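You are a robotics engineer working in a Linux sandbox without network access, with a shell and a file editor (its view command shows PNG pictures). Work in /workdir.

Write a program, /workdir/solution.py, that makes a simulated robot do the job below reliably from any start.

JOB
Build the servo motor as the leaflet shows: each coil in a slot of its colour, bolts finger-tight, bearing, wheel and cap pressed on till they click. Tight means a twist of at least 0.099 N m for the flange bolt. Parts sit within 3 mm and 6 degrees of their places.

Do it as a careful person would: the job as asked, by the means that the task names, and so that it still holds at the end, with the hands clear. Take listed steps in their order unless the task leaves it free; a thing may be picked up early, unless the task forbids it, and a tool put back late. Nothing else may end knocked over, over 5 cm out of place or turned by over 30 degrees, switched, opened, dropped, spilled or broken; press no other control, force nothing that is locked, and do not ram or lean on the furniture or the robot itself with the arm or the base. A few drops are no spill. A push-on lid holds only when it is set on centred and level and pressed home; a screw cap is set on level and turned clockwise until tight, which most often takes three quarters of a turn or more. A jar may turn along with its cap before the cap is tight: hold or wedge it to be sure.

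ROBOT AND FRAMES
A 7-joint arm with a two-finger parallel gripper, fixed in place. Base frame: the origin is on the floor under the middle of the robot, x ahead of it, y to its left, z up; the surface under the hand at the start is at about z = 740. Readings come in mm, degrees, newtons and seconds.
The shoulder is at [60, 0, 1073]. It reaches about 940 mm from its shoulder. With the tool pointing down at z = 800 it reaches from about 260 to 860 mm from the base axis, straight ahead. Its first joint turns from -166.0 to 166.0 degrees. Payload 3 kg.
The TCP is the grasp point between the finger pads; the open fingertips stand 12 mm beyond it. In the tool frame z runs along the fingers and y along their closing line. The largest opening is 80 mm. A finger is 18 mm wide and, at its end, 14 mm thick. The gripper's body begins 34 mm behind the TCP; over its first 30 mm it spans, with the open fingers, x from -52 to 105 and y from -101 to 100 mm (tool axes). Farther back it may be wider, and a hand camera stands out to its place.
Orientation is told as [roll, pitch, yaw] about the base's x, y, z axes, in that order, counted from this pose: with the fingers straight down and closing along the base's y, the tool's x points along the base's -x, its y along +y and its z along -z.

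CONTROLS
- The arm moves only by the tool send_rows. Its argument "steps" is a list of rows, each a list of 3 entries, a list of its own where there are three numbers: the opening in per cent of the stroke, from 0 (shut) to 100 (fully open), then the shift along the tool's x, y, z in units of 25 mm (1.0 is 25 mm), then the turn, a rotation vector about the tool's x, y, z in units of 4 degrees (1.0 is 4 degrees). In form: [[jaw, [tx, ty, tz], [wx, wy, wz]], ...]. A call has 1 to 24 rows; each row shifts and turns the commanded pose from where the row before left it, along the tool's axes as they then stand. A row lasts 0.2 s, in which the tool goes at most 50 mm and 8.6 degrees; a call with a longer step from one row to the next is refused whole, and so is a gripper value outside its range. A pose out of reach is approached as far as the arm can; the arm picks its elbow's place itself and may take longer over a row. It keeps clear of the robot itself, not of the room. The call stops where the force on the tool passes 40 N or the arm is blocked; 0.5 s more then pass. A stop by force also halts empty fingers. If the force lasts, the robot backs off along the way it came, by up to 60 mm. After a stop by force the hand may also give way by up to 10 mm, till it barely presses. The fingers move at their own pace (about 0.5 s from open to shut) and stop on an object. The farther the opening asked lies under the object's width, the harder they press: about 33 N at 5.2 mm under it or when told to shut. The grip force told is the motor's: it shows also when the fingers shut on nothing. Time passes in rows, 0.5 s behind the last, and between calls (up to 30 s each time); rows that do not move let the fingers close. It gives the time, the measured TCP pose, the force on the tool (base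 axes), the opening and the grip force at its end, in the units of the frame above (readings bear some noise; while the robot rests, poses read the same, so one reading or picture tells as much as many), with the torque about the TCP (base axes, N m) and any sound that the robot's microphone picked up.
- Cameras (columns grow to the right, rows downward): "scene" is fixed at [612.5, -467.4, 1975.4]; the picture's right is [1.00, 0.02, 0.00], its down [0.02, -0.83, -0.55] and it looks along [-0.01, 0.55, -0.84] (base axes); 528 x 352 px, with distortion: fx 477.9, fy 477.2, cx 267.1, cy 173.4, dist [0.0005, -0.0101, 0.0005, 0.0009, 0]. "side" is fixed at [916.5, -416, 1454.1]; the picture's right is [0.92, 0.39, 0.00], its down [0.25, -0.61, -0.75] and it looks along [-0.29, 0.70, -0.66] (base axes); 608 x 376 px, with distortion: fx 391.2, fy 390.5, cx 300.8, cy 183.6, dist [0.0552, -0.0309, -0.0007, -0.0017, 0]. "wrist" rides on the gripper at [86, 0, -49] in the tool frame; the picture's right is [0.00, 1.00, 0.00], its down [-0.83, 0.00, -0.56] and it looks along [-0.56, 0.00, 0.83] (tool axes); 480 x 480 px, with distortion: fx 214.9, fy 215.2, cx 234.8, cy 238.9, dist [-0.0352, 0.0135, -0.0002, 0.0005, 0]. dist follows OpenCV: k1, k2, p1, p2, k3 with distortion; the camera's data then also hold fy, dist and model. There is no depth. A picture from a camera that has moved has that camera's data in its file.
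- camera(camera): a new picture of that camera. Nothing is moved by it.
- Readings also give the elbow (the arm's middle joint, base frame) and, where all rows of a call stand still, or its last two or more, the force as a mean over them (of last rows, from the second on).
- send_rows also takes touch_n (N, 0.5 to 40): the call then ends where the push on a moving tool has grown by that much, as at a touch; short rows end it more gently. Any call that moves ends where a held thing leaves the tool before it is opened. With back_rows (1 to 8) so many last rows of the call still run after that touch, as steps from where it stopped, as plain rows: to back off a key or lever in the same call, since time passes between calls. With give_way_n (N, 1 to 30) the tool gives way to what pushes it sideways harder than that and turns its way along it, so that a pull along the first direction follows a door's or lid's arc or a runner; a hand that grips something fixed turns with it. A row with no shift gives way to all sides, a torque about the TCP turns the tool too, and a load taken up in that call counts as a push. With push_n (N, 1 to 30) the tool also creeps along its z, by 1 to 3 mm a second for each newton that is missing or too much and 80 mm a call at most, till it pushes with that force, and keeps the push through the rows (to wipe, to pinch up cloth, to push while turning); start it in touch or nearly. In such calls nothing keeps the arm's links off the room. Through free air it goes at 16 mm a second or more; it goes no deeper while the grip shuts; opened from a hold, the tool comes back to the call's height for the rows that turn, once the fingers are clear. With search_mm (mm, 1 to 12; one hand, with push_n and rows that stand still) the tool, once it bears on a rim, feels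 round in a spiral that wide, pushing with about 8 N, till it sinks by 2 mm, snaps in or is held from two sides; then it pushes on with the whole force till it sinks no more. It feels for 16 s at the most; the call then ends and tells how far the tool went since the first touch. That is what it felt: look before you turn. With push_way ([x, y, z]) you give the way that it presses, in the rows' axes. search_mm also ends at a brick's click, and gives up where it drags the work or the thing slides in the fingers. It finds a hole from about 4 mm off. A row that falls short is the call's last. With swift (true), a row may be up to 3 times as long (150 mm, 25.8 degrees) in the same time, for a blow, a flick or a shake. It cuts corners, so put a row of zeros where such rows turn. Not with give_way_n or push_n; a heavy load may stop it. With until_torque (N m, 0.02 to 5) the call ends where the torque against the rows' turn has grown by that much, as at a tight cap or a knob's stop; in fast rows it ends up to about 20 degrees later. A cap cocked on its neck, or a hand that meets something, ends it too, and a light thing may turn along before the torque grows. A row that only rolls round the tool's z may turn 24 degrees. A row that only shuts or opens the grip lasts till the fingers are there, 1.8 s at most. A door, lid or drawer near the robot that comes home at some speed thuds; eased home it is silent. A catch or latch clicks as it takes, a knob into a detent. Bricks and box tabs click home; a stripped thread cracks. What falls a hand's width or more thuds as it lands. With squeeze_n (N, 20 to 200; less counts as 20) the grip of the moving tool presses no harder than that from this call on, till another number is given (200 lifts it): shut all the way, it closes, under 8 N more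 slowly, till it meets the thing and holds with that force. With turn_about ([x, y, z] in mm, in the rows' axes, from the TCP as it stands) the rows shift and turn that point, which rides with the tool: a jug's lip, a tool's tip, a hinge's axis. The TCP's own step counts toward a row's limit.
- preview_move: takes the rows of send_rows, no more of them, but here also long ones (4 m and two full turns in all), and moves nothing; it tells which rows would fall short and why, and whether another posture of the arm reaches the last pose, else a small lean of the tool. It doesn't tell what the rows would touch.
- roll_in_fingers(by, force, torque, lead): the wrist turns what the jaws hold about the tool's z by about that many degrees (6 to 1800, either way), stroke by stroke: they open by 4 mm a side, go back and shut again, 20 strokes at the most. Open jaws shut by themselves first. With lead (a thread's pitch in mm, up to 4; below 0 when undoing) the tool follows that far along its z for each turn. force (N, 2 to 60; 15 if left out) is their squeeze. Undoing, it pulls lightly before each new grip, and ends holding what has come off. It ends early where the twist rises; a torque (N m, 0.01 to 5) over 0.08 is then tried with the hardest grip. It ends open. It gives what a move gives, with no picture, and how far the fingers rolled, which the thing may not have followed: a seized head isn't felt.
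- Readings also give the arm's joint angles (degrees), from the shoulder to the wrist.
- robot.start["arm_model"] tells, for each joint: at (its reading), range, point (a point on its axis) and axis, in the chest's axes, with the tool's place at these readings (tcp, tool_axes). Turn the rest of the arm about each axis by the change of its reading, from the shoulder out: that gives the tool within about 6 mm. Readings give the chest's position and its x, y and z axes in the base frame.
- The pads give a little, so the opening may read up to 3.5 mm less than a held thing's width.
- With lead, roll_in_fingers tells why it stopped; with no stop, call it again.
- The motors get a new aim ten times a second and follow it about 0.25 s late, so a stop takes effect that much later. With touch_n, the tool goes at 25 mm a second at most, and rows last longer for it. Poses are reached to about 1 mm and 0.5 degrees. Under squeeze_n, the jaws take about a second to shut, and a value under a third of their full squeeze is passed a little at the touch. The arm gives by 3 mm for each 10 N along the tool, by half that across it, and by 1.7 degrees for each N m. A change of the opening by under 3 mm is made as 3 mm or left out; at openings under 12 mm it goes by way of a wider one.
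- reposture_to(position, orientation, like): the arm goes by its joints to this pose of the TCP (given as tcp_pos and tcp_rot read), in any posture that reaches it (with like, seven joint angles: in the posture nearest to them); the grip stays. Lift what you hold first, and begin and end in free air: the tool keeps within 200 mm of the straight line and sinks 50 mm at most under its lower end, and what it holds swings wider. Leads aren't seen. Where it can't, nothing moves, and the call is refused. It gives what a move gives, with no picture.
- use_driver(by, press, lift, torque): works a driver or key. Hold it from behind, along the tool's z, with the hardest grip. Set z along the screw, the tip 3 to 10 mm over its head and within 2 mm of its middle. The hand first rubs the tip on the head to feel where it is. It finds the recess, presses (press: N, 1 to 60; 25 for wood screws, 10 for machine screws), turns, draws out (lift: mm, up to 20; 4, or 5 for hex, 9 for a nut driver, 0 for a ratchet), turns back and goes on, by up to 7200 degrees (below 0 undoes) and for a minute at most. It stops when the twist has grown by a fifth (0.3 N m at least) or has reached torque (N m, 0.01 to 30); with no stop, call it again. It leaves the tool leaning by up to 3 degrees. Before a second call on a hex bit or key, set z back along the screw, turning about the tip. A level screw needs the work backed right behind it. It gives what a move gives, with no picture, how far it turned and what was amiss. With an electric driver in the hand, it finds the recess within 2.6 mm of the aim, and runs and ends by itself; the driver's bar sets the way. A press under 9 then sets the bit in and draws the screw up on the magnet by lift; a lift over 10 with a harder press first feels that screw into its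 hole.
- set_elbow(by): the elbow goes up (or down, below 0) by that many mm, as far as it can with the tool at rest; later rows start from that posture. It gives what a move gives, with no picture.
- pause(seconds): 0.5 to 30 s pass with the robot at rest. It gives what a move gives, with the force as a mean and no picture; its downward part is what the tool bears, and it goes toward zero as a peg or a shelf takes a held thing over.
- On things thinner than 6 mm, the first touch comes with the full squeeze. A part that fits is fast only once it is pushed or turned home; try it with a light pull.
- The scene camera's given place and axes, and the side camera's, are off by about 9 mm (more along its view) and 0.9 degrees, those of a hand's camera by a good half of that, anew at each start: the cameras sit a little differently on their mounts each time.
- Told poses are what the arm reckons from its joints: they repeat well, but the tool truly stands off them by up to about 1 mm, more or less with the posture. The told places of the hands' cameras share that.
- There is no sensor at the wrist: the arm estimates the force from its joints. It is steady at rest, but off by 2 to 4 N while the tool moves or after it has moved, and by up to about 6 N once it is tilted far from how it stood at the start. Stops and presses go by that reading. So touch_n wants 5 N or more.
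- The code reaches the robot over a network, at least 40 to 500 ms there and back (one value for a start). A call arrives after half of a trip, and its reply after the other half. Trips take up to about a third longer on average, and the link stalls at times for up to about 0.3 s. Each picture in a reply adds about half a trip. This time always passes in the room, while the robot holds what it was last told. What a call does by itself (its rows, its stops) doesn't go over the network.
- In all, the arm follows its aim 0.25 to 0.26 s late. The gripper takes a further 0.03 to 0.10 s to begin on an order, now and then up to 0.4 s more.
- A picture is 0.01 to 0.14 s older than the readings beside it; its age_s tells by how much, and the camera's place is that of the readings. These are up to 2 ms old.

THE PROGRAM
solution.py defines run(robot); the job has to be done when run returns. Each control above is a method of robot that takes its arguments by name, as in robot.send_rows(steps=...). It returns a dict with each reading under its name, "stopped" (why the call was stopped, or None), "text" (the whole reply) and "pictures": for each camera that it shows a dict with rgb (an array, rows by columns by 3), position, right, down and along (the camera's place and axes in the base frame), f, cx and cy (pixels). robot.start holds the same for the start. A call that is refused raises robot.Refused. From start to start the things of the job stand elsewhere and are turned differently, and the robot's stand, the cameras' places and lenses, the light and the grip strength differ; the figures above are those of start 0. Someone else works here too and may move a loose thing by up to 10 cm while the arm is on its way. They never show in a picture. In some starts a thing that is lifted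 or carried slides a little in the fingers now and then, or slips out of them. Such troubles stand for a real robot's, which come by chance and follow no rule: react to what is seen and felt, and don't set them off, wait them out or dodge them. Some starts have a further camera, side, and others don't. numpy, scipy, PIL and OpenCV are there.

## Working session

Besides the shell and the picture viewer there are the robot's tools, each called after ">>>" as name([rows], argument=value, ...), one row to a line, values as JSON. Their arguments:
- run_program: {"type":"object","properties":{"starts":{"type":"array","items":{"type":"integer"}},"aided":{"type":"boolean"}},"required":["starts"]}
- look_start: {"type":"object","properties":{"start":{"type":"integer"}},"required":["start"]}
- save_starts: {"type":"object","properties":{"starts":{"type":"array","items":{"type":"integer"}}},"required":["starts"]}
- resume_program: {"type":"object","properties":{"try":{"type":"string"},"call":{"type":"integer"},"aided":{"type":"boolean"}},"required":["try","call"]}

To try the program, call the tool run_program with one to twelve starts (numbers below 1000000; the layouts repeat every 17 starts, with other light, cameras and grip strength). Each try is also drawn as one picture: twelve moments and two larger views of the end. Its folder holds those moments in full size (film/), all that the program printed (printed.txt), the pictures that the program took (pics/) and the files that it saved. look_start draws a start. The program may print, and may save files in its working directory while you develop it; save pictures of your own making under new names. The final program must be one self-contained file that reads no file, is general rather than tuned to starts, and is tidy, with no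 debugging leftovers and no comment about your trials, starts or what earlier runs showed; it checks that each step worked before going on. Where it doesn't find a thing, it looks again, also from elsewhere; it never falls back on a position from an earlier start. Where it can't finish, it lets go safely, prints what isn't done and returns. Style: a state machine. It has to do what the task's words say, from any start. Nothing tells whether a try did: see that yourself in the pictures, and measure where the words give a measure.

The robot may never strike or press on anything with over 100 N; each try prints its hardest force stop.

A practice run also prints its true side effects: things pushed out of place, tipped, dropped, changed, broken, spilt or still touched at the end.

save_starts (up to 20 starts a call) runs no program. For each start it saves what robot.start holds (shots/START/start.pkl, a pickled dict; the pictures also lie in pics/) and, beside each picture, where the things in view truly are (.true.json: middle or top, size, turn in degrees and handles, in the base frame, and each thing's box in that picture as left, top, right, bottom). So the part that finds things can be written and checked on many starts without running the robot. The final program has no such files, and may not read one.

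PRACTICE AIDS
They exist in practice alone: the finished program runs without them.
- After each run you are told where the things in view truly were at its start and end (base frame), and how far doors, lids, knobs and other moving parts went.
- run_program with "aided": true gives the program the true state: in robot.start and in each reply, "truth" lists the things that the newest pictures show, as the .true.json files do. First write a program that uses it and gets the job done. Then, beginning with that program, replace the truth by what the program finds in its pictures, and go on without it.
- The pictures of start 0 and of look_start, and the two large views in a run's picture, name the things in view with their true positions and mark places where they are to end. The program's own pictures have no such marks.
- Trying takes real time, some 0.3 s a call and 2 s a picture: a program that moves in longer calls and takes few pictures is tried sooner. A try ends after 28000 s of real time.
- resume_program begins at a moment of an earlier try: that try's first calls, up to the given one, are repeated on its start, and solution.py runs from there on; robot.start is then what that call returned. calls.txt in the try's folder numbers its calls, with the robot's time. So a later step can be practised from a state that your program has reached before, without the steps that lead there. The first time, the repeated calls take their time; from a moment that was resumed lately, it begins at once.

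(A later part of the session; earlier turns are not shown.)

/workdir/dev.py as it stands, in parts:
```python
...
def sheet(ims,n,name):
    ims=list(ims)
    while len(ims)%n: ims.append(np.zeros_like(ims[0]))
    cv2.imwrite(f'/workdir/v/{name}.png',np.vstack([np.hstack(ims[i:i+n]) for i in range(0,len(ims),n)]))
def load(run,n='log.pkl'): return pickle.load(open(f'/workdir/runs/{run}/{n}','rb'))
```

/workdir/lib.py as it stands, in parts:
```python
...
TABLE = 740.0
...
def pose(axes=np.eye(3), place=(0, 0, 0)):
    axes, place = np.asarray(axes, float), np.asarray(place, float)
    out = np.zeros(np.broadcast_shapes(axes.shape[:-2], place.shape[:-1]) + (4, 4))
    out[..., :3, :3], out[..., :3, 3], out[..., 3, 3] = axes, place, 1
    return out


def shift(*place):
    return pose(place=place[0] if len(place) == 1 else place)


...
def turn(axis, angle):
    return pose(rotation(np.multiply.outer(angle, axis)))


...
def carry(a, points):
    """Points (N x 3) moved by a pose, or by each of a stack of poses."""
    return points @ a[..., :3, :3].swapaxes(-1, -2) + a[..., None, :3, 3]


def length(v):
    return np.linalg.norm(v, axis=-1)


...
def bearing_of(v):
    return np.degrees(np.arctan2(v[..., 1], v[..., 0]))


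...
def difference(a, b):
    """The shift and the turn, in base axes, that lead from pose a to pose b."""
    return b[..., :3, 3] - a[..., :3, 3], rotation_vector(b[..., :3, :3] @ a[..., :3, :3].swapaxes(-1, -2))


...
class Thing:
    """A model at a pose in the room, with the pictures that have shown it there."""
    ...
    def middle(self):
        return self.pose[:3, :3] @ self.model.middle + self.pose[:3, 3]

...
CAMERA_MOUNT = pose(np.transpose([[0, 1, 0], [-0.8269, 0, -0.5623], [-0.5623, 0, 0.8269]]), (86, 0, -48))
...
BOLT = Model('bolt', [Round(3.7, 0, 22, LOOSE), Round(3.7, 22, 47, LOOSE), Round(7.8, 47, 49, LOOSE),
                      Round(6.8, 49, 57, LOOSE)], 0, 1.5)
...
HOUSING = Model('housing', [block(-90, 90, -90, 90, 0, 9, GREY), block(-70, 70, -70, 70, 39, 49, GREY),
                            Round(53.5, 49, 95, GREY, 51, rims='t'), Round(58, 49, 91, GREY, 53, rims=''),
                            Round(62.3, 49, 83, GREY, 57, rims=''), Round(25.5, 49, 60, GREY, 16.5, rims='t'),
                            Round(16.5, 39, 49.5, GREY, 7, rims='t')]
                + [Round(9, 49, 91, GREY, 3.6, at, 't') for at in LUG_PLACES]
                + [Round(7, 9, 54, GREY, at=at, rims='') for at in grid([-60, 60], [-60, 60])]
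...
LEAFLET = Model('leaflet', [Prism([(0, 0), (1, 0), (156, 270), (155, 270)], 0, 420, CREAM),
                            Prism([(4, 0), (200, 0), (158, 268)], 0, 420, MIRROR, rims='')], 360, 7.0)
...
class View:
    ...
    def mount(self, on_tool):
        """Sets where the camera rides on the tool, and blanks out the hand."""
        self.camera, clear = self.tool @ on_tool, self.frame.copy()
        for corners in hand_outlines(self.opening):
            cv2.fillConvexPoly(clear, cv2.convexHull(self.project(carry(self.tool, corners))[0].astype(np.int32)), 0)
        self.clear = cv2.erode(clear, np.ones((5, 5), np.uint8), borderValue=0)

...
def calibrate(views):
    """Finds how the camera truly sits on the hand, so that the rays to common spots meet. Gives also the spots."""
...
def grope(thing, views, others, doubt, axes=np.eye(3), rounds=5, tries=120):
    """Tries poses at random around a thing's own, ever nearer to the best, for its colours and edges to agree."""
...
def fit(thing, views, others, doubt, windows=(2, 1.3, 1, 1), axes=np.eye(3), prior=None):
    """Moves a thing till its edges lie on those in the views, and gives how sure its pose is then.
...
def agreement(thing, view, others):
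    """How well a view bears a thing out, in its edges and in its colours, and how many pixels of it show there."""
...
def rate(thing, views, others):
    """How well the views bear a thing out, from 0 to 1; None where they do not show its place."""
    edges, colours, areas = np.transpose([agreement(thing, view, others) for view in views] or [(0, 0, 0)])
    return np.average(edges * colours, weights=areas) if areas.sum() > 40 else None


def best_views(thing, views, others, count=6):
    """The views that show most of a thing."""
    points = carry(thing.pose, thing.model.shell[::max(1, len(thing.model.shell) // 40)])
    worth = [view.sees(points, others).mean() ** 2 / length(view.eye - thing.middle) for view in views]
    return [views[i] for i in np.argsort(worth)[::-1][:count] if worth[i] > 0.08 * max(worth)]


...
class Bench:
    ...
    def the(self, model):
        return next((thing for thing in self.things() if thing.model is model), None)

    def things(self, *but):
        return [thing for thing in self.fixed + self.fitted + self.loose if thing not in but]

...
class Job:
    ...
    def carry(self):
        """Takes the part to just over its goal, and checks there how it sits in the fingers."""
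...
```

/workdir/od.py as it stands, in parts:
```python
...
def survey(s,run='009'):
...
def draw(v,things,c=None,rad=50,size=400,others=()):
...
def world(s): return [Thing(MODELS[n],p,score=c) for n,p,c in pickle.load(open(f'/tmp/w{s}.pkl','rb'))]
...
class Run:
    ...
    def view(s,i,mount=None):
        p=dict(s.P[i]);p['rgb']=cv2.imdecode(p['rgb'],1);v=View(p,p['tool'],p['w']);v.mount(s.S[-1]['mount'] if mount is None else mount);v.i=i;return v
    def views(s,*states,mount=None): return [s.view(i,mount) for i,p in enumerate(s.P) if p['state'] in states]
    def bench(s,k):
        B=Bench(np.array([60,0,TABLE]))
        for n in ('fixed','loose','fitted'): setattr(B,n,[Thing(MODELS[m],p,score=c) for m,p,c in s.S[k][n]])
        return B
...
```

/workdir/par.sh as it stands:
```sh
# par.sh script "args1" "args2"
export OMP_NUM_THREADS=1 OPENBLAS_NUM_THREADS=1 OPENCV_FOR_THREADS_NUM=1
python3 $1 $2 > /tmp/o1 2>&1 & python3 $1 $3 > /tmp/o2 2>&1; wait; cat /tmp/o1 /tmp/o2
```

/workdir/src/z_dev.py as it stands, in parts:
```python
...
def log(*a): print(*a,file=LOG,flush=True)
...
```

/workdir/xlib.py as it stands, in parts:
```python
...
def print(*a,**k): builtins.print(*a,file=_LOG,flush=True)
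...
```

View /workdir/v/a.png

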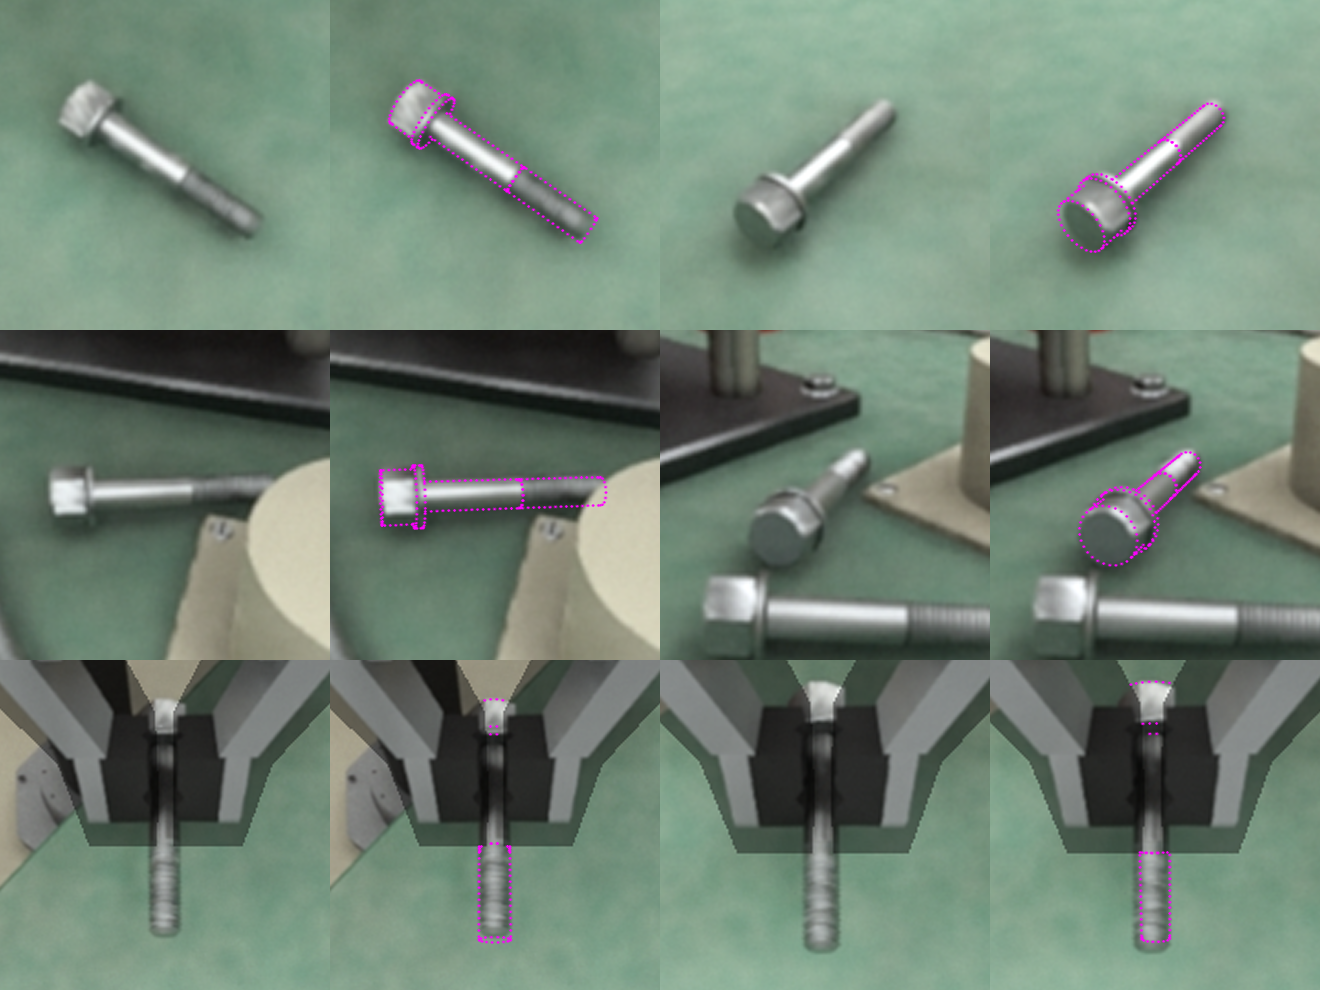

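```bash
cd /workdir && cat > a.py <<'E'
from od import *
for name in ('011_start7','011_start2'):
    R=Run(name);V=R.views(0);B=R.bench(1);H=B.the(HOUSING);M=R.S[1]['mount']
    print(name,len(V),'mount',np.r_[difference(CAMERA_MOUNT,M)],'H',H.pose[:3,3],bearing_of(H.pose[:3,0]))
    M2=calibrate(V)[0];print('recal',np.r_[difference(CAMERA_MOUNT,M2)])
    for MM in (M,M2):
      for v in V: v.mount(MM)
      for v in V[-5:]:
        t=Thing(HOUSING,H.pose);grope(t,[v],[],(4,4,.1,.01,.01,3));fit(t,[v],[],(5,5,.01,.01,.01,3),(4,3,2,1.3,1,1));print('  ',v.eye-H.pose[:3,3],t.pose[:3,3],bearing_of(t.pose[:3,0]).round(1),np.round(agreement(t,v,[]),2))
E
python3 a.py; ls shots/7/ shots/7/pics; python3 -c "
import json;d=json.load(open('shots/7/pics/000_wrist.json'));print(d)"
```

```text
011_start7 14 mount [-3.97 -1.59 -3.04 -0.37 -0.44 -0.12] H [461.92 462.4  740.  ] 44.901278986524254
recal [-3.78 -1.52 -0.88 -0.36 -0.44 -0.11]
   [ 73.32  45.98 273.9 ] [458.48 459.26 739.98] 45.0 [    0.64     0.94 19002.68]
   [  71.85 -119.39  235.41] [458.18 460.52 740.02] 44.8 [    0.56     0.97 23426.39]
   [ -68.74 -122.65  236.02] [459.12 460.46 740.02] 45.2 [    0.5      0.97 23966.62]
   [-140.      0.78  236.45] [458.27 459.9  740.  ] 45.0 [    0.53     0.98 24491.27]
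   [-42.23  73.81 275.03] [459.11 459.56 739.97] 45.0 [    0.63     0.95 18600.32]
   [ 73.77  46.18 271.79] [458.84 459.77 740.02] 45.1 [    0.73     0.94 19311.97]
   [  71.65 -119.19  233.26] [458.68 460.15 739.97] 45.0 [    0.62     0.97 23879.06]
   [ -68.66 -122.39  233.86] [458.82 459.98 740.01] 45.1 [    0.59     0.97 24377.97]
   [-139.75    0.86  234.29] [458.41 459.92 740.02] 44.9 [    0.65     0.98 24786.49]
   [-42.41  74.26 272.92] [458.71 459.94 739.97] 45.0 [    0.74     0.95 18897.17]
011_start2 17 mount [-1.18 -0.97 -4.67  0.31 -0.21  0.15] H [459.36 396.58 740.  ] 139.89080835819277
recal [-1.77 -0.94 -5.11  0.3  -0.11  0.11]
   [ 74.76  44.46 280.57] [460.32 389.22 739.95] 135.1 [    0.77     0.93 18345.58]
   [  72.02 -120.75  239.85] [459.53 388.47 739.92] 134.9 [    0.62     0.97 23750.36]
   [ -89.13 -155.52  188.93] [459.12 387.34 739.95] 135.1 [    0.6      0.96 28785.85]
   [-85.89   1.57 280.54] [459.15 389.12 739.95] 135.0 [    0.77     0.94 18564.39]
   [-182.37    2.9   187.41] [458.55 389.83 739.91] 135.3 [    0.58     0.98 27601.21]
   [ 74.22  44.11 280.92] [460.19 388.95 739.96] 135.1 [    0.78     0.93 18337.3 ]
   [  71.76 -120.34  240.4 ] [459.25 388.65 739.92] 135.0 [    0.65     0.97 23707.62]
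   [ -89.01 -155.24  189.6 ] [459.53 388.43 740.02] 135.7 [    0.57     0.97 28342.87]
   [-85.25   1.6  280.88] [459.43 389.3  739.97] 135.1 [    0.79     0.94 18570.08]
   [-182.08    2.93  188.08] [458.77 389.99 739.99] 135.4 [    0.59     0.98 27538.13]
shots/7/:
pics
start.pkl

shots/7/pics:
000_scene.json
000_scene.png
000_scene.true.json
000_side.json
000_side.png
000_side.true.json
000_wrist.json
000_wrist.png
000_wrist.true.json
{'position': [70.8, 352.3, 1135.8], 'right': [0.0016, 1.0, 0.0005], 'down': [0.827, -0.0016, 0.5622], 'along': [0.5622, -0.0004, -0.827], 'f': 214.9, 'cx': 234.8, 'cy': 238.9, 'fy': 215.2, 'dist': [-0.0352, 0.0135, -0.0002, 0.0005, 0], 'model': 'radial', 'age_s': 0.093}
```

```bash
cd /workdir && cat > a.py <<'E'
from od import *
R=Run('011_start7');ims=[]
B=R.bench(232);V=[R.view(i) for i in range(len(R.P)) if R.P[i]['state'] in (0,144,222,231,233)]
for t in B.loose:
  if t.model is BOLT and t.middle[2]>752:
    for v in best_views(t,V,B.things(t),2):
        ims.append(draw(v,[],t.middle,70,330));ims.append(draw(v,[t,B.the(LEAFLET)],t.middle,70,330));print(agreement(t,v,B.things(t)))
sheet(ims,4,'a')
E
python3 a.py;  grep -v "^   #\|^   pic" runs/011_start7/log.txt | awk '/\[236\]/{f=1} f' | cut -c1-150 | grep -v "^CHOOSE\|^   confirm\|^APPR" | head -70
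```

```text
(np.float64(0.34351292104885894), np.float64(0.9999794410405735), np.float64(424.35707610726206))
(np.float64(0.31613890359174784), np.float64(1.0), np.float64(295.1523566470643))
(np.float64(0.0486742803980456), np.float64(1.0), np.float64(522.2085536545754))
(np.float64(0.03492870447918647), np.float64(1.0), np.float64(491.6218820300116))
INSPECT [236] bolt [580.9 329.5 747.1] yaw10.7 tilt86.0 s0.30 real2081 cpu188
PREPARE [237] bolt [580.2 329.9 747.3] yaw17.0 tilt83.9 s0.33 real2092 cpu188
   plan home=False w8 grip7.0 pick0.8/6 open24 place0.5/5 [661.7  64.5 744. ]
GRASP [239] bolt [580.3 330.4 747.3] yaw21.3 tilt82.7 s0.29 real2102 cpu190
   inhand [ 0.4  0.2 -1.3] [ 0.  -1.3 -0.3] s0.39
CARRY [240] bolt [580.4 330.2 809. ] yaw4.0 tilt83.6 s0.29 real2115 cpu190
PUT_BACK [241] bolt [580.4 330.2 809. ] yaw4.0 tilt83.6 s0.29 real2115 cpu190
  TROUBLE ['           ~^^^', '  File "solution.py", line 1719, in put_back']
RECOVER [242] bolt [580.4 330.2 809. ] yaw4.0 tilt83.6 s0.29 real2115 cpu190
SEARCH [243] real2119 cpu190
   cap[525. 624. 758.]t0s0.40 wheel[657. 324. 746.]t0s0.66 bolt[696. 558. 762.]t95s0.53 bolt[687. 288. 747.]t84s0.31 bolt[581. 331. 747.]t84s0.30 hous
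INSPECT [245] bolt [580.7 330.8 746.9] yaw9.7 tilt84.1 s0.30 real2150 cpu196
PREPARE [246] bolt [580.  330.  747.5] yaw25.4 tilt85.1 s0.31 real2164 cpu197
   plan home=False w8 grip7.0 pick0.9/5 open24 place0.5/5 [661.7  64.5 744. ]
GRASP [248] bolt [581.  331.1 748.7] yaw39.5 tilt85.8 s0.31 real2178 cpu199
   inhand [-0.6  0.   0.8] [-0.  -0.6  0.7] s0.44
CARRY [249] bolt [581.  331.7 807.7] yaw1.4 tilt86.4 s0.31 real2191 cpu199
   inhand [ 0.3  0.1 -1.1] [ 0.  -1.9 -0.6] s0.41
PUT_BACK [250] bolt [580.  151.2 782.2] yaw3.4 tilt87.6 s0.31 real2197 cpu199
  TROUBLE ['           ~^^^', '  File "solution.py", line 1719, in put_back']
RECOVER [251] bolt [580.  151.2 782.2] yaw3.4 tilt87.6 s0.31 real2197 cpu199
SEARCH [252] real2200 cpu200
   cap[525. 624. 758.]t0s0.40 wheel[658. 325. 746.]t0s0.53 bolt[696. 558. 762.]t95s0.53 bolt[688. 290. 747.]t83s0.26 bolt[578. 153. 747.]t85s0.27 hous
INSPECT [254] bolt [578.4 152.5 746.9] yaw12.2 tilt84.8 s0.27 real2222 cpu203
PREPARE [255] bolt [578.2 152.3 747.2] yaw24.5 tilt83.9 s0.31 real2233 cpu203
   plan home=True w8 grip1.8 pick1.3/21 open24 place6.0/63 [526.4 461.8 848. ]
GRASP [257] bolt [578.1 152.4 747.5] yaw45.6 tilt85.1 s0.31 real2251 cpu208
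   inhand [-8.5 -0.1  6.4] [ -0.7 -26.    0.1] s0.58
CARRY [258] bolt [572.4 152.6 797.8] yaw3.2 tilt59.1 s0.31 real2263 cpu208
   inhand [ 7.4 -0.  -6.6] [ 0.1 25.8  1.1] s0.60
   inhand [-0.3  0.2  0. ] [-0.   1.7 -0. ] s0.41
PUT_BACK [259] bolt [526.6 462.1 923.2] yaw-45.0 tilt2.0 s0.31 real2278 cpu209
CARRY [260] bolt [526.6 462.1 923.2] yaw-45.0 tilt2.0 s0.31 real2278 cpu209
   inhand [ 0.1  0.  -0. ] [ 0.3 -0.3 -0.6] s0.53
   inhand [ 0.2  0.  -0. ] [ 0.1 -0.3 -0.2] s0.46
   goal [704.3  39.9 744. ] sight [0. 0. 0.]
INSERT [261] bolt [674.8  39.5 780. ] yaw-4.4 tilt85.0 s0.31 real2290 cpu209
RELEASE [262] bolt [676.1  40.1 747.4] yaw-0.8 tilt85.8 s0.31 real2298 cpu209
INSPECT [263] bolt [676.1  40.1 747.4] yaw-0.8 tilt85.8 s0.31 real2304 cpu209
PREPARE [264] bolt [677.4  40.  747.5] yaw12.4 tilt85.2 s0.26 real2312 cpu210
   plan home=True w8 grip1.8 pick1.1/22 open24 place6.0/63 [526.4 461.8 848. ]
GRASP [266] bolt [676.4  40.8 746.4] yaw22.8 tilt84.2 s0.33 real2325 cpu214
   inhand [ 0.4  0.1 -0.8] [-0.2 -1.2  0.4] s0.48
CARRY [267] bolt [675.8  40.6 807.2] yaw-0.9 tilt82.9 s0.33 real2337 cpu214
   inhand [ 5.9 -0.2 -4.9] [-0.5 11.1  1.4] s0.47
PUT_BACK [268] bolt [532.2 457.7 919.9] yaw-45.3 tilt11.0 s0.33 real2347 cpu215
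  TROUBLE ['           ~^^^', '  File "solution.py", line 1719, in put_back']
RECOVER [269] bolt [532.2 457.7 919.9] yaw-45.3 tilt11.0 s0.33 real2347 cpu215
SEARCH [270] real2351 cpu215
   cap[524. 626. 758.]t0s0.46 wheel[657. 323. 746.]t0s0.67 bolt[698. 561. 760.]t92s0.40 bolt[688. 290. 747.]t83s0.26 bolt[356. 629. 747.]t85s0.32 hous
INSPECT [272] bolt [356.4 628.8 746.7] yaw140.3 tilt84.7 s0.32 real2376 cpu219
PREPARE [273] bolt [352.3 627.2 747.5] yaw110.0 tilt89.2 s0.38 real2392 cpu219
   plan home=True w8 grip1.8 pick5.1/26 open24 place6.0/63 [526.4 461.8 848. ]
GRASP [275] bolt [353.2 627.9 750.9] yaw32.4 tilt90.1 s0.29 real2401 cpu221
  TROUBLE ['           ~^^^', '  File "solution.py", line 1672, in grasp']
RECOVER [276] bolt [353.2 627.9 750.9] yaw32.4 tilt90.1 s0.29 real2408 cpu221
SEARCH [277] real2411 cpu221
   cap[525. 624. 758.]t0s0.68 wheel[657. 323. 746.]t0s0.67 bolt[698. 561. 760.]t92s0.40 bolt[688. 290. 747.]t83s0.26 bolt[244. 736. 745.]t86s0.24 hous
INSPECT [279] bolt [688.1 290.2 747.2] yaw54.3 tilt83.2 s0.26 real2437 cpu225
PREPARE [280] bolt [686.6 287.5 747.6] yaw52.0 tilt84.5 s0.30 real2448 cpu225
   plan home=True w8 grip0.4 pick2.4/29 open24 place6.3/55 [526.4 461.8 848. ]
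GRASP [282] bolt [685.4 287.6 747. ] yaw58.3 tilt82.2 s0.29 real2466 cpu231
   inhand [-0.4 -0.  -0.1] [ 0.1 -0.  -0.1] s0.69
CARRY [283] bolt [685.6 287.7 806.6] yaw46.4 tilt81.9 s0.29 real2479 cpu231
   inhand [ 0.   0.1 -0.1] [-0.2  0.7  0.2] s0.35
   goal [526.4 461.8 848. ] sight [-0.4 -0.2  0. ]
INSERT [284] bolt [526.1 463.1 923.8] yaw-45.2 tilt0.9 s0.29 real2496 cpu231
RELEASE [285] bolt [524.4 458.2 876.6] yaw-44.8 tilt0.3 s0.29 real2582 cpu231
CHECK [286] bolt [524.4 458.4 876.7] yaw-45.1 tilt0.2 s0.29 real2597 cpu231
   checked [524.8 460.6 859.3] tilt1.1 yaw-45.0 s0.47
```

View /workdir/v/a.png

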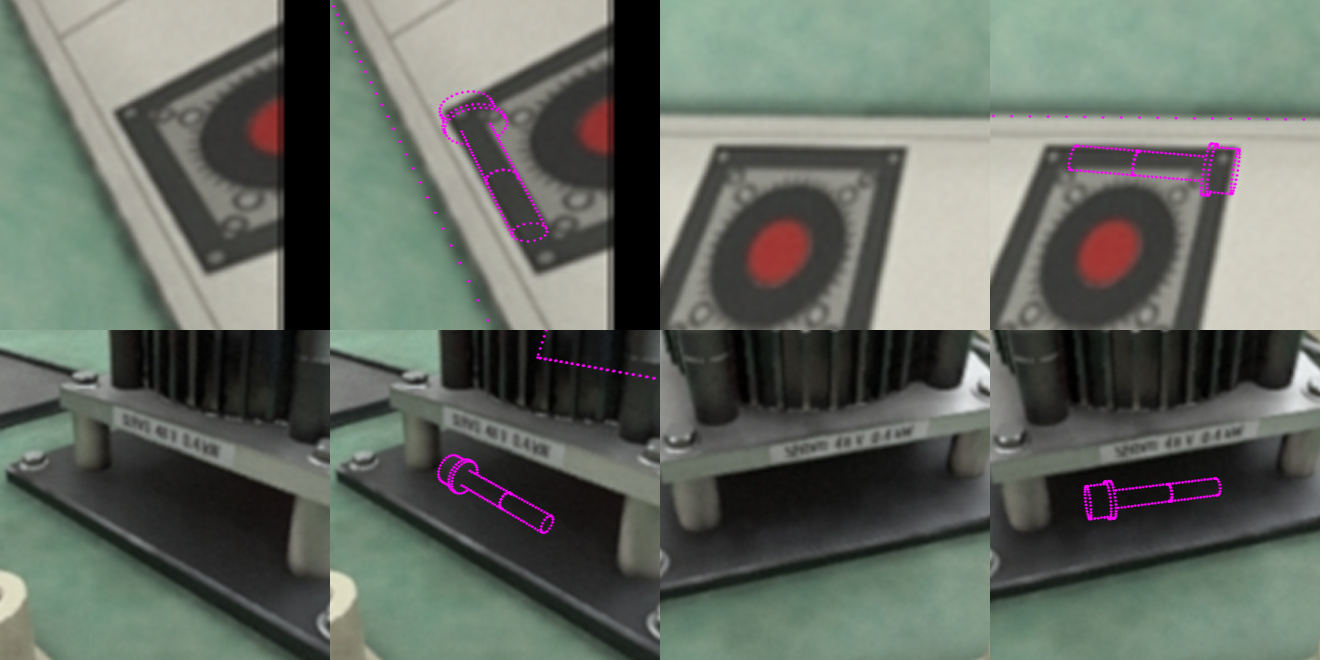

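```bash
cd /workdir && cat > a.py <<'E'
from od import *
R=Run('011_start7');ims=[]
for k in (202,211,212,257,258,266,267,282,283):
    B=R.bench(k+1)
    for v in R.views(k)[:1]:
        h=R.P[v.i]['hold'];t=Thing(BOLT,v.tool@h)
        c=carry(v.tool,np.array([[5,0,6.]]))[0]
        im=draw(v,[],c,42,300);cv2.putText(im,str(k),(5,20),0,.7,(0,0,255),2);ims.append(im);ims.append(draw(v,[t],c,42,300));print(k,h[:3,3],h[:3,2])
sheet(ims,6,'a')
E
python3 a.py
```

```text
202 [28.31  0.   25.13] [-0.89  0.   -0.45]
211 [27.73  0.   25.1 ] [-0.89 -0.   -0.45]
212 [11.17 -0.67 40.8 ] [-0.61  0.01 -0.79]
257 [28.44  0.   25.91] [-0.89 -0.   -0.45]
258 [11.71  0.16 42.12] [-0.6  -0.01 -0.8 ]
266 [28.83  0.   25.41] [-0.89 -0.   -0.45]
267 [28.97  0.33 25.16] [-0.88 -0.01 -0.47]
282 [23.96 -0.   29.55] [-0.82  0.   -0.58]
283 [23.6  -0.09 29.44] [-0.82  0.   -0.58]
```

View /workdir/v/a.png

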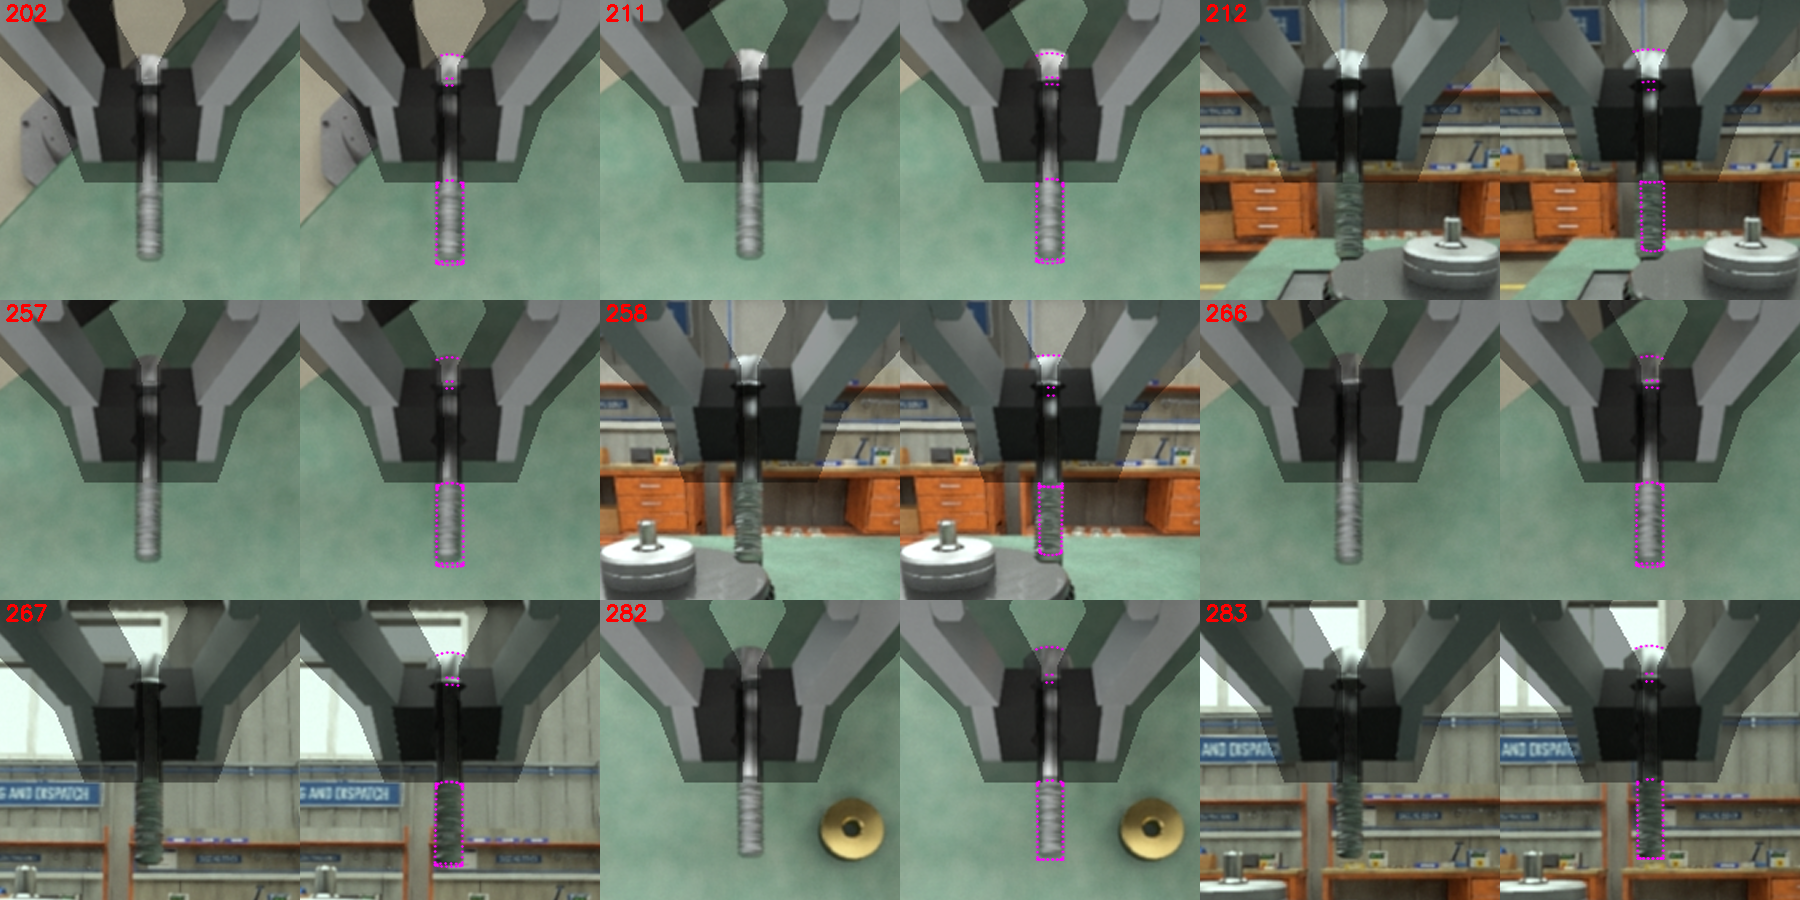

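```bash
cd /workdir
grep -v "^   #\|^   pic" runs/011_start7/log.txt | awk '/\[1\]/{f=1} /\[126\]/{f=0} f' | grep -v "^CHOOSE\|^APPR\|^PREP\|^RELE\|^CHECK\|^CARRY\|^INSERT\|^GRASP" | sed 's/ real.*//' | cut -c1-130; python3 - <<'E'
import pickle
L=pickle.load(open('/workdir/runs/009_start0/log.pkl','rb'));print(L['views'][3]['truth'][:2])
E
```

```text
INSPECT [2] red coil [364.8 523.1 773.9] yaw-103.8 tilt0.1 s0.53
   confirm red coil [ 1.4 -0.6 -3.4] tilt0 0.65
   plan home=True w21 grip0.4 pick0.7/10 open37 place2.4/10 [431.  440.8 792. ]
   confirm red coil [-0.9  0.5  1.2] tilt0 0.56
   inhand [-3.1  0.1  0.7] [ 1.   1.3 -0.6] s0.72
   inhand [ 0.4  0.1 -0.2] [-0.4  1.1 -0.3] s0.62
   goal [431.  440.8 792. ] sight [-1.  0.  0.]
   checked [431.5 439.8 821.9] tilt1.7 yaw-145.9 s0.20
INSPECT [11] red coil [243.2 685.3 777.2] yaw-53.8 tilt1.3 s0.58
   confirm red coil [ 0.1  1.1 -0.6] tilt0 0.77
   plan home=True w21 grip0.0 pick0.6/0 open37 place2.3/0 [458.7 500.  792. ]
   confirm red coil [ 0.2 -0.4  0.3] tilt0 0.73
   inhand [-1.2  0.3  0.5] [-0.2  1.1 -0.9] s0.67
   inhand [-0.1  0.1  0. ] [-0.2  0.6 -0.7] s0.64
   goal [496.1 446.4 792. ] sight [ 0.2 -0.5 -0. ]
   checked [495.5 447.5 824.5] tilt1.6 yaw-26.5 s0.27
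INSPECT [20] red coil [169.7 801.4 774.6] yaw-142.9 tilt1.0 s0.54
   confirm red coil [-0.7  1.2 -4.1] tilt0 0.58
   plan home=True w21 grip0.4 pick2.7/10 open37 place2.4/10 [458.7 500.  792. ]
   confirm red coil [0.7 1.  2.1] tilt0 0.54
   inhand [-1.2  0.5  0.8] [-0.4  1.6 -0.1] s0.63
   inhand [-0.2  0.1  0.3] [-0.5  0.3 -0.4] s0.66
   goal [458.7 500.  792. ] sight [-0.7  0.1  0. ]
   checked [457.9 498.1 822.5] tilt0.4 yaw94.3 s0.33
INSPECT [29] yellow coil [153.3 476.6 773.7] yaw-71.2 tilt0.2 s0.52
   confirm yellow coil [ 1.7  1.6 -3.4] tilt0 0.57
   plan home=True w21 grip0.0 pick0.6/0 open37 place3.5/0 [498.4 472.1 792. ]
   confirm yellow coil [-0.5 -0.5  0.5] tilt0 0.61
   inhand [-0.5  0.1 -0.5] [-0.2  0.8  0.3] s0.67
   inhand [-0.  -0.   0.2] [0.2 1.  0.6] s0.67
   goal [498.4 472.1 792. ] sight [-0.6  0.6 -0. ]
   checked [498.  472.  823.3] tilt0.2 yaw17.9 s0.24
INSPECT [38] yellow coil [291.  577.1 776.9] yaw15.6 tilt0.6 s0.59
   confirm yellow coil [-1.8  2.6 -1.9] tilt4 0.6
   plan home=True w21 grip0.0 pick0.5/4 open37 place4.1/0 [435.3 489.1 792. ]
   confirm yellow coil [ 0.9 -1.2  1.5] tilt2 0.6
   inhand [ 0.1 -0.4 -0.2] [1.  1.7 0.8] s0.67
PUT_BACK [43] yellow coil [290.3 578.1 836.8] yaw15.2 tilt0.6 s0.60
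   inhand [-0.6  0.1  0.8] [ 0.4  0.3 -0.1] s0.67
   goal [ 99.9 551.9 740. ] sight [0. 0. 0.]
INSPECT [47] yellow coil [100.2 552.1 772.3] yaw30.0 tilt0.4 s0.60
   confirm yellow coil [-0.4  1.3 -1.6] tilt0 0.63
   plan home=True w21 grip0.0 pick0.5/0 open37 place4.1/0 [435.3 489.1 792. ]
   confirm yellow coil [-0.  -0.2  0. ] tilt0 0.62
   inhand [-0.7  0.   0.1] [0.7 1.7 0.3] s0.67
PUT_BACK [52] yellow coil [ 98.8 553.  830.3] yaw30.2 tilt1.9 s0.62
   inhand [ 0.5 -0.  -0.7] [ 0.2 -0.2  0.3] s0.67
   goal [ 99.9 551.9 740. ] sight [0. 0. 0.]
INSPECT [56] yellow coil [ 99.7 552.9 771.7] yaw29.9 tilt0.2 s0.62
   confirm yellow coil [ 0.1 -0.5 -0.9] tilt0 0.62
   plan home=True w21 grip0.0 pick0.5/0 open37 place4.1/0 [435.3 489.1 792. ]
   confirm yellow coil [0.2 0.2 0.1] tilt0 0.6
   inhand [-1.   0.3  0. ] [-0.4  1.6 -0.1] s0.69
PUT_BACK [61] yellow coil [100.2 552.9 831. ] yaw29.9 tilt1.7 s0.60
   inhand [ 0.4  0.1 -0.6] [-0.  -0.3 -0.3] s0.67
   goal [ 99.9 551.9 740. ] sight [0. 0. 0.]
INSPECT [65] yellow coil [100.2 552.7 771.7] yaw30.1 tilt0.3 s0.60
   confirm yellow coil [ 0.   0.6 -1.1] tilt0 0.63
   plan home=True w21 grip0.0 pick0.5/0 open37 place4.1/0 [435.3 489.1 792. ]
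   confirm yellow coil [ 0.1 -0.   0.1] tilt0 0.63
   inhand [-0.1  0.1 -0.3] [ 0.2 -1.5  0.3] s0.63
   inhand [-0.3 -0.1 -0.5] [ 0.2  3.  -0.2] s0.70
   goal [435.3 489.1 792. ] sight [-0.2  0.5  0. ]
   checked [435.1 489.6 822.2] tilt1.3 yaw135.0 s0.45
INSPECT [74] yellow coil [425.7 601.9 772.7] yaw-163.5 tilt0.1 s0.51
   confirm yellow coil [-1.4  1.5 -1.7] tilt0 0.63
   plan home=True w21 grip1.8 pick1.3/20 open37 place9.7/20 [452.1 426.  792. ]
   confirm yellow coil [ 0.6 -0.2  1.3] tilt0 0.58
   inhand [-1.6 -0.1  0.8] [0.8 0.3 0.4] s0.74
   inhand [-0.1  0.  -0.1] [ 0.2  0.3 -0.4] s0.63
   goal [452.1 426.  792. ] sight [-1.1  0.3 -0. ]
   checked [451.9 425.9 822.7] tilt2.0 yaw-105.4 s0.25
INSPECT [83] blue coil [308.8 454.8 773. ] yaw73.5 tilt0.0 s0.48
   confirm blue coil [-1.3  0.9 -2.3] tilt0 0.59
   plan home=True w21 grip0.0 pick0.6/0 open37 place2.5/0 [424.4 465.7 792. ]
   confirm blue coil [ 1.2 -0.4  0.6] tilt0 0.53
   inhand [-1.7  0.3  0. ] [-0.3  0.3 -0. ] s0.61
   inhand [-0.3  0.2  0.2] [ 0.   1.8 -0.8] s0.64
   goal [424.4 465.7 792. ] sight [-0.4 -0.4  0. ]
   checked [423.  465.9 822. ] tilt1.6 yaw172.9 s0.31
INSPECT [92] blue coil [ 45.2 665.4 773.9] yaw113.9 tilt0.5 s0.39
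   confirm blue coil [-0.9  1.5 -2.1] tilt0 0.48
   plan home=True w21 grip0.0 pick0.5/0 open37 place3.6/0 [483.6 493.2 792. ]
   confirm blue coil [ 0.2 -0.3  0.5] tilt0 0.53
   inhand [-1.   0.1 -0.2] [-0.5  1.   1.1] s0.69
   inhand [-0.1  0.1  0.1] [ 0.1  0.1 -0. ] s0.57
   goal [483.6 493.2 792. ] sight [-0.8 -0.3 -0. ]
   checked [483.1 492.1 823.3] tilt1.1 yaw55.1 s0.18
INSPECT [101] blue coil [389.7 684.9 771.5] yaw109.9 tilt0.1 s0.42
   confirm blue coil [0.  0.6 0.4] tilt0 0.56
   plan home=True w21 grip0.0 pick1.0/0 open37 place4.0/0 [477.8 428.2 792. ]
   confirm blue coil [-0.2  0.3 -0.2] tilt0 0.55
   inhand [-1.4  0.   0.2] [-0.2  1.5  0.2] s0.66
   inhand [-0.   0.1 -0.1] [0.  0.1 0.4] s0.63
   goal [477.8 428.2 792. ] sight [ 0.1 -0.2  0. ]
   checked [477.5 427.6 821.6] tilt1.0 yaw-64.3 s0.57
INSPECT [110] busbar ring [550.6 239.4 749.8] yaw48.3 tilt0.4 s0.64
   confirm busbar ring [ 2.  -0.5 -1.3] tilt0 0.85
   plan home=True w13.5 grip0.0 pick0.5/0 open30 place5.0/0 [461.9 462.4 848. ]
   confirm busbar ring [-0.8  0.3  1.6] tilt0 0.77
  TROUBLE ['           ~^^^', '  File "solution.py", line 1672, in grasp']
RECOVER [114] busbar ring [551.8 239.2 750.1] yaw52.9 tilt0.3 s0.77
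SEARCH [115]
   confirm rear housing [1.8 0.7 0.2] tilt0 0.43
   rear housing[805. 222. 767.]t0s0.43 cap[525. 624. 758.]t0s0.48 rotor[426. 344. 814.]t0s0.52 bearing[652.  97. 746.]t0s0.47 whee
INSPECT [117] busbar ring [468.4 207.9 748. ] yaw-8.1 tilt0.2 s0.67
   confirm busbar ring [ 1.2 -0.4  0.6] tilt0 0.66
   plan home=True w13.5 grip0.0 pick0.6/0 open30 place5.0/0 [461.9 462.4 848. ]
   confirm busbar ring [-0.7  0.2 -0.2] tilt0 0.76
   plan home=True w13.5 grip0.0 pick0.6/0 open30 place5.0/0 [461.9 462.4 848. ]
   confirm busbar ring [-0.  -0.1  0.1] tilt0 0.8
   inhand [-19.8   1.  -12.6] [ 0.2 31.  -1.6] s0.29
PUT_BACK [124] busbar ring [472.5 198.4 821.8] yaw115.9 tilt30.8 s0.80
  TROUBLE ['           ~^^^', '  File "solution.py", line 1719, in put_back']
RECOVER [125] busbar ring [472.5 198.4 821.8] yaw115.9 tilt30.8 s0.80
[{'name': 'red coil', 'centre': [539.0, 412.0, 771.0], 'size': [21.0, 31.0, 61.0], 'yaw': 109.0, 'tilt': 0, 'foot_top_z': [740.0, 801.0]}, {'name': 'yellow coil', 'centre': [359.0, 252.0, 771.0], 'size': [21.0, 31.0, 61.0], 'yaw': -91.0, 'tilt': 0, 'foot_top_z': [740.0, 801.0]}]
```

```bash
cd /workdir && cat > a.py <<'E'
from od import *
import glob,json
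tl=[];rz=[]
for s in range(17):
    T={}
    for f in glob.glob(f'shots/{s}/pics/*.true.json'):
        d=json.load(open(f));d=d if isinstance(d,list) else d['things']
        for t in d: T[t['name'],tuple(t['centre'])]=t
    print(s,'bolts',[(t['tilt'],int(t['centre'][2]-740)) for t in T.values() if 'bolt' in t['name']],'|',[(t['name'][:9],t['tilt'],int(t['foot_top_z'][0]-740),int(length(np.array(t['centre'][:2])-[60,0]))) for t in T.values() if 'bolt' not in t['name'] and (t['tilt']>2 or 'rotor' in t['name'] or t['foot_top_z'][0]>745)])
E
python3 a.py
cat > a.py <<'E'
from od import *
def test(name,V,close,H):
    H=Thing(HOUSING,shift(*H.pose[:2,3],TABLE)@turn(Z,bearing_of(H.pose[:3,0])))
    grope(H,close,[],(4,4,2,.01,.01,3),rounds=7);fit(H,close,[],(5,5,3,.01,.01,3),(2,1.3,1,1,1,1))
    P=[]
    for v in close:
        t=Thing(HOUSING,H.pose);fit(t,[v],[],(5,5,5,.01,.01,3),(2,1.3,1,1,1,1));P.append(t.pose[:3,3]-H.pose[:3,3])
    print(name,H.pose[:3,3],bearing_of(H.pose[:3,0]).round(1),'perview rms',np.std(P,0),'mean',np.mean(P,0),round(rate(H,close,[]),2))
for s in sys.argv[1:]:
    if '_' in s:
        R=Run(s);V=R.views(0);M=calibrate(V)[0]
        for v in V: v.mount(M)
        test(s,V,V[-5:],R.bench(1).the(HOUSING))
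    else:
        V,M,P,T,st=survey(int(s));test(s,V,[v for v in V if v.tag=='motor'],[t for t in world(int(s)) if t.model is HOUSING][0])
E
sh par.sh a.py "0 1 2 3 4 5 011_start2" "6 7 8 9 10 11 011_start7"
```

```text
0 bolts [(85, 6), (85, 6), (85, 6)] | [('yellow co', 21, 0, 652), ('servo rot', 0, 0, 863)]
1 bolts [(85, 6), (85, 6), (85, 6)] | [('servo rot', 0, 0, 804)]
2 bolts [(85, 6), (85, 6), (85, 6)] | [('yellow co', 90, -7, 694), ('servo rot', 0, 0, 649)]
3 bolts [(80, 9), (85, 6), (85, 6)] | [('servo rot', 0, 0, 734)]
4 bolts [(85, 6), (85, 6), (90, 8)] | [('servo rot', 90, -5, 878)]
5 bolts [(85, 6), (85, 6), (85, 6)] | [('servo rot', 0, 0, 765)]
6 bolts [(85, 6), (85, 6), (85, 6)] | [('yellow co', 55, -1, 437), ('yellow co', 90, -7, 746), ('servo rot', 0, 0, 490)]
7 bolts [(85, 6), (85, 6), (85, 6)] | [('servo rot', 0, 0, 502)]
8 bolts [(85, 6), (85, 6), (85, 6)] | [('servo rot', 0, 0, 687)]
9 bolts [(85, 6), (85, 6), (85, 6)] | [('servo rot', 0, 0, 523)]
10 bolts [(85, 6), (85, 6), (85, 6)] | [('servo rot', 0, 0, 722)]
11 bolts [(85, 6), (85, 6), (90, 8)] | [('servo rot', 0, 0, 730)]
12 bolts [(85, 6), (85, 6), (85, 6)] | [('servo rot', 0, 0, 606)]
13 bolts [(85, 6), (85, 6), (98, 11)] | [('servo rot', 0, 0, 808)]
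14 bolts [(85, 6), (85, 6), (85, 6)] | [('servo rot', 0, 0, 708)]
15 bolts [(85, 6), (85, 6), (85, 6)] | [('servo rot', 0, 0, 461)]
16 bolts [(85, 6), (85, 6), (85, 6)] | [('blue coil', 90, -7, 811), ('red coil', 90, -7, 380), ('servo rot', 0, 0, 683)]
0 [601.38 317.8  739.51] 44.9 perview rms [0.34 0.38 0.25] mean [-0.16 -0.    0.28] 0.65
1 [529.95 389.32 739.56] 135.1 perview rms [0.42 0.51 0.16] mean [-0.25 -0.16  0.7 ] 0.63
2 [459.68 388.68 741.18] 134.8 perview rms [0.34 0.49 0.21] mean [-0.07 -0.   -0.3 ] 0.64
3 [390.26 459.56 739.26] 44.8 perview rms [0.56 0.7  0.1 ] mean [-0.18 -0.24  1.17] 0.58
4 [ 650.05 -149.86  741.69] 180.0 perview rms [0.27 0.27 0.22] mean [0.05 0.01 0.12] 0.67
5 [ 649.44 -199.9   739.27] 180.0 perview rms [0.25 0.23 0.18] mean [ 0.12 -0.09 -0.16] 0.69
011_start2 [459.57 389.22 738.79] 134.9 perview rms [0.5  0.35 0.25] mean [ 0.15 -0.01  0.09] 0.6
6 [318.64 459.55 739.68] 134.8 perview rms [0.37 0.47 0.22] mean [-0.24 -0.05  0.59] 0.6
7 [459.22 460.09 738.11] 44.8 perview rms [0.91 0.61 0.09] mean [-0.61 -0.14  1.11] 0.53
8 [459.72 318.74 738.58] 135.0 perview rms [0.37 0.46 0.21] mean [-0.17 -0.24  0.78] 0.56
9 [460.15 459.74 740.36] 134.8 perview rms [0.48 0.52 0.26] mean [-0.38 -0.21  0.61] 0.52
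10 [459.46 388.3  741.86] 134.8 perview rms [0.38 0.56 0.35] mean [ 0.14  0.25 -0.29] 0.62
11 [530.12 388.45 742.5 ] 134.8 perview rms [0.28 0.37 0.25] mean [ 0.16  0.12 -0.47] 0.65
011_start7 [458.66 459.96 740.35] 45.0 perview rms [0.2  0.15 0.19] mean [-0.01  0.03  0.09] 0.63
```

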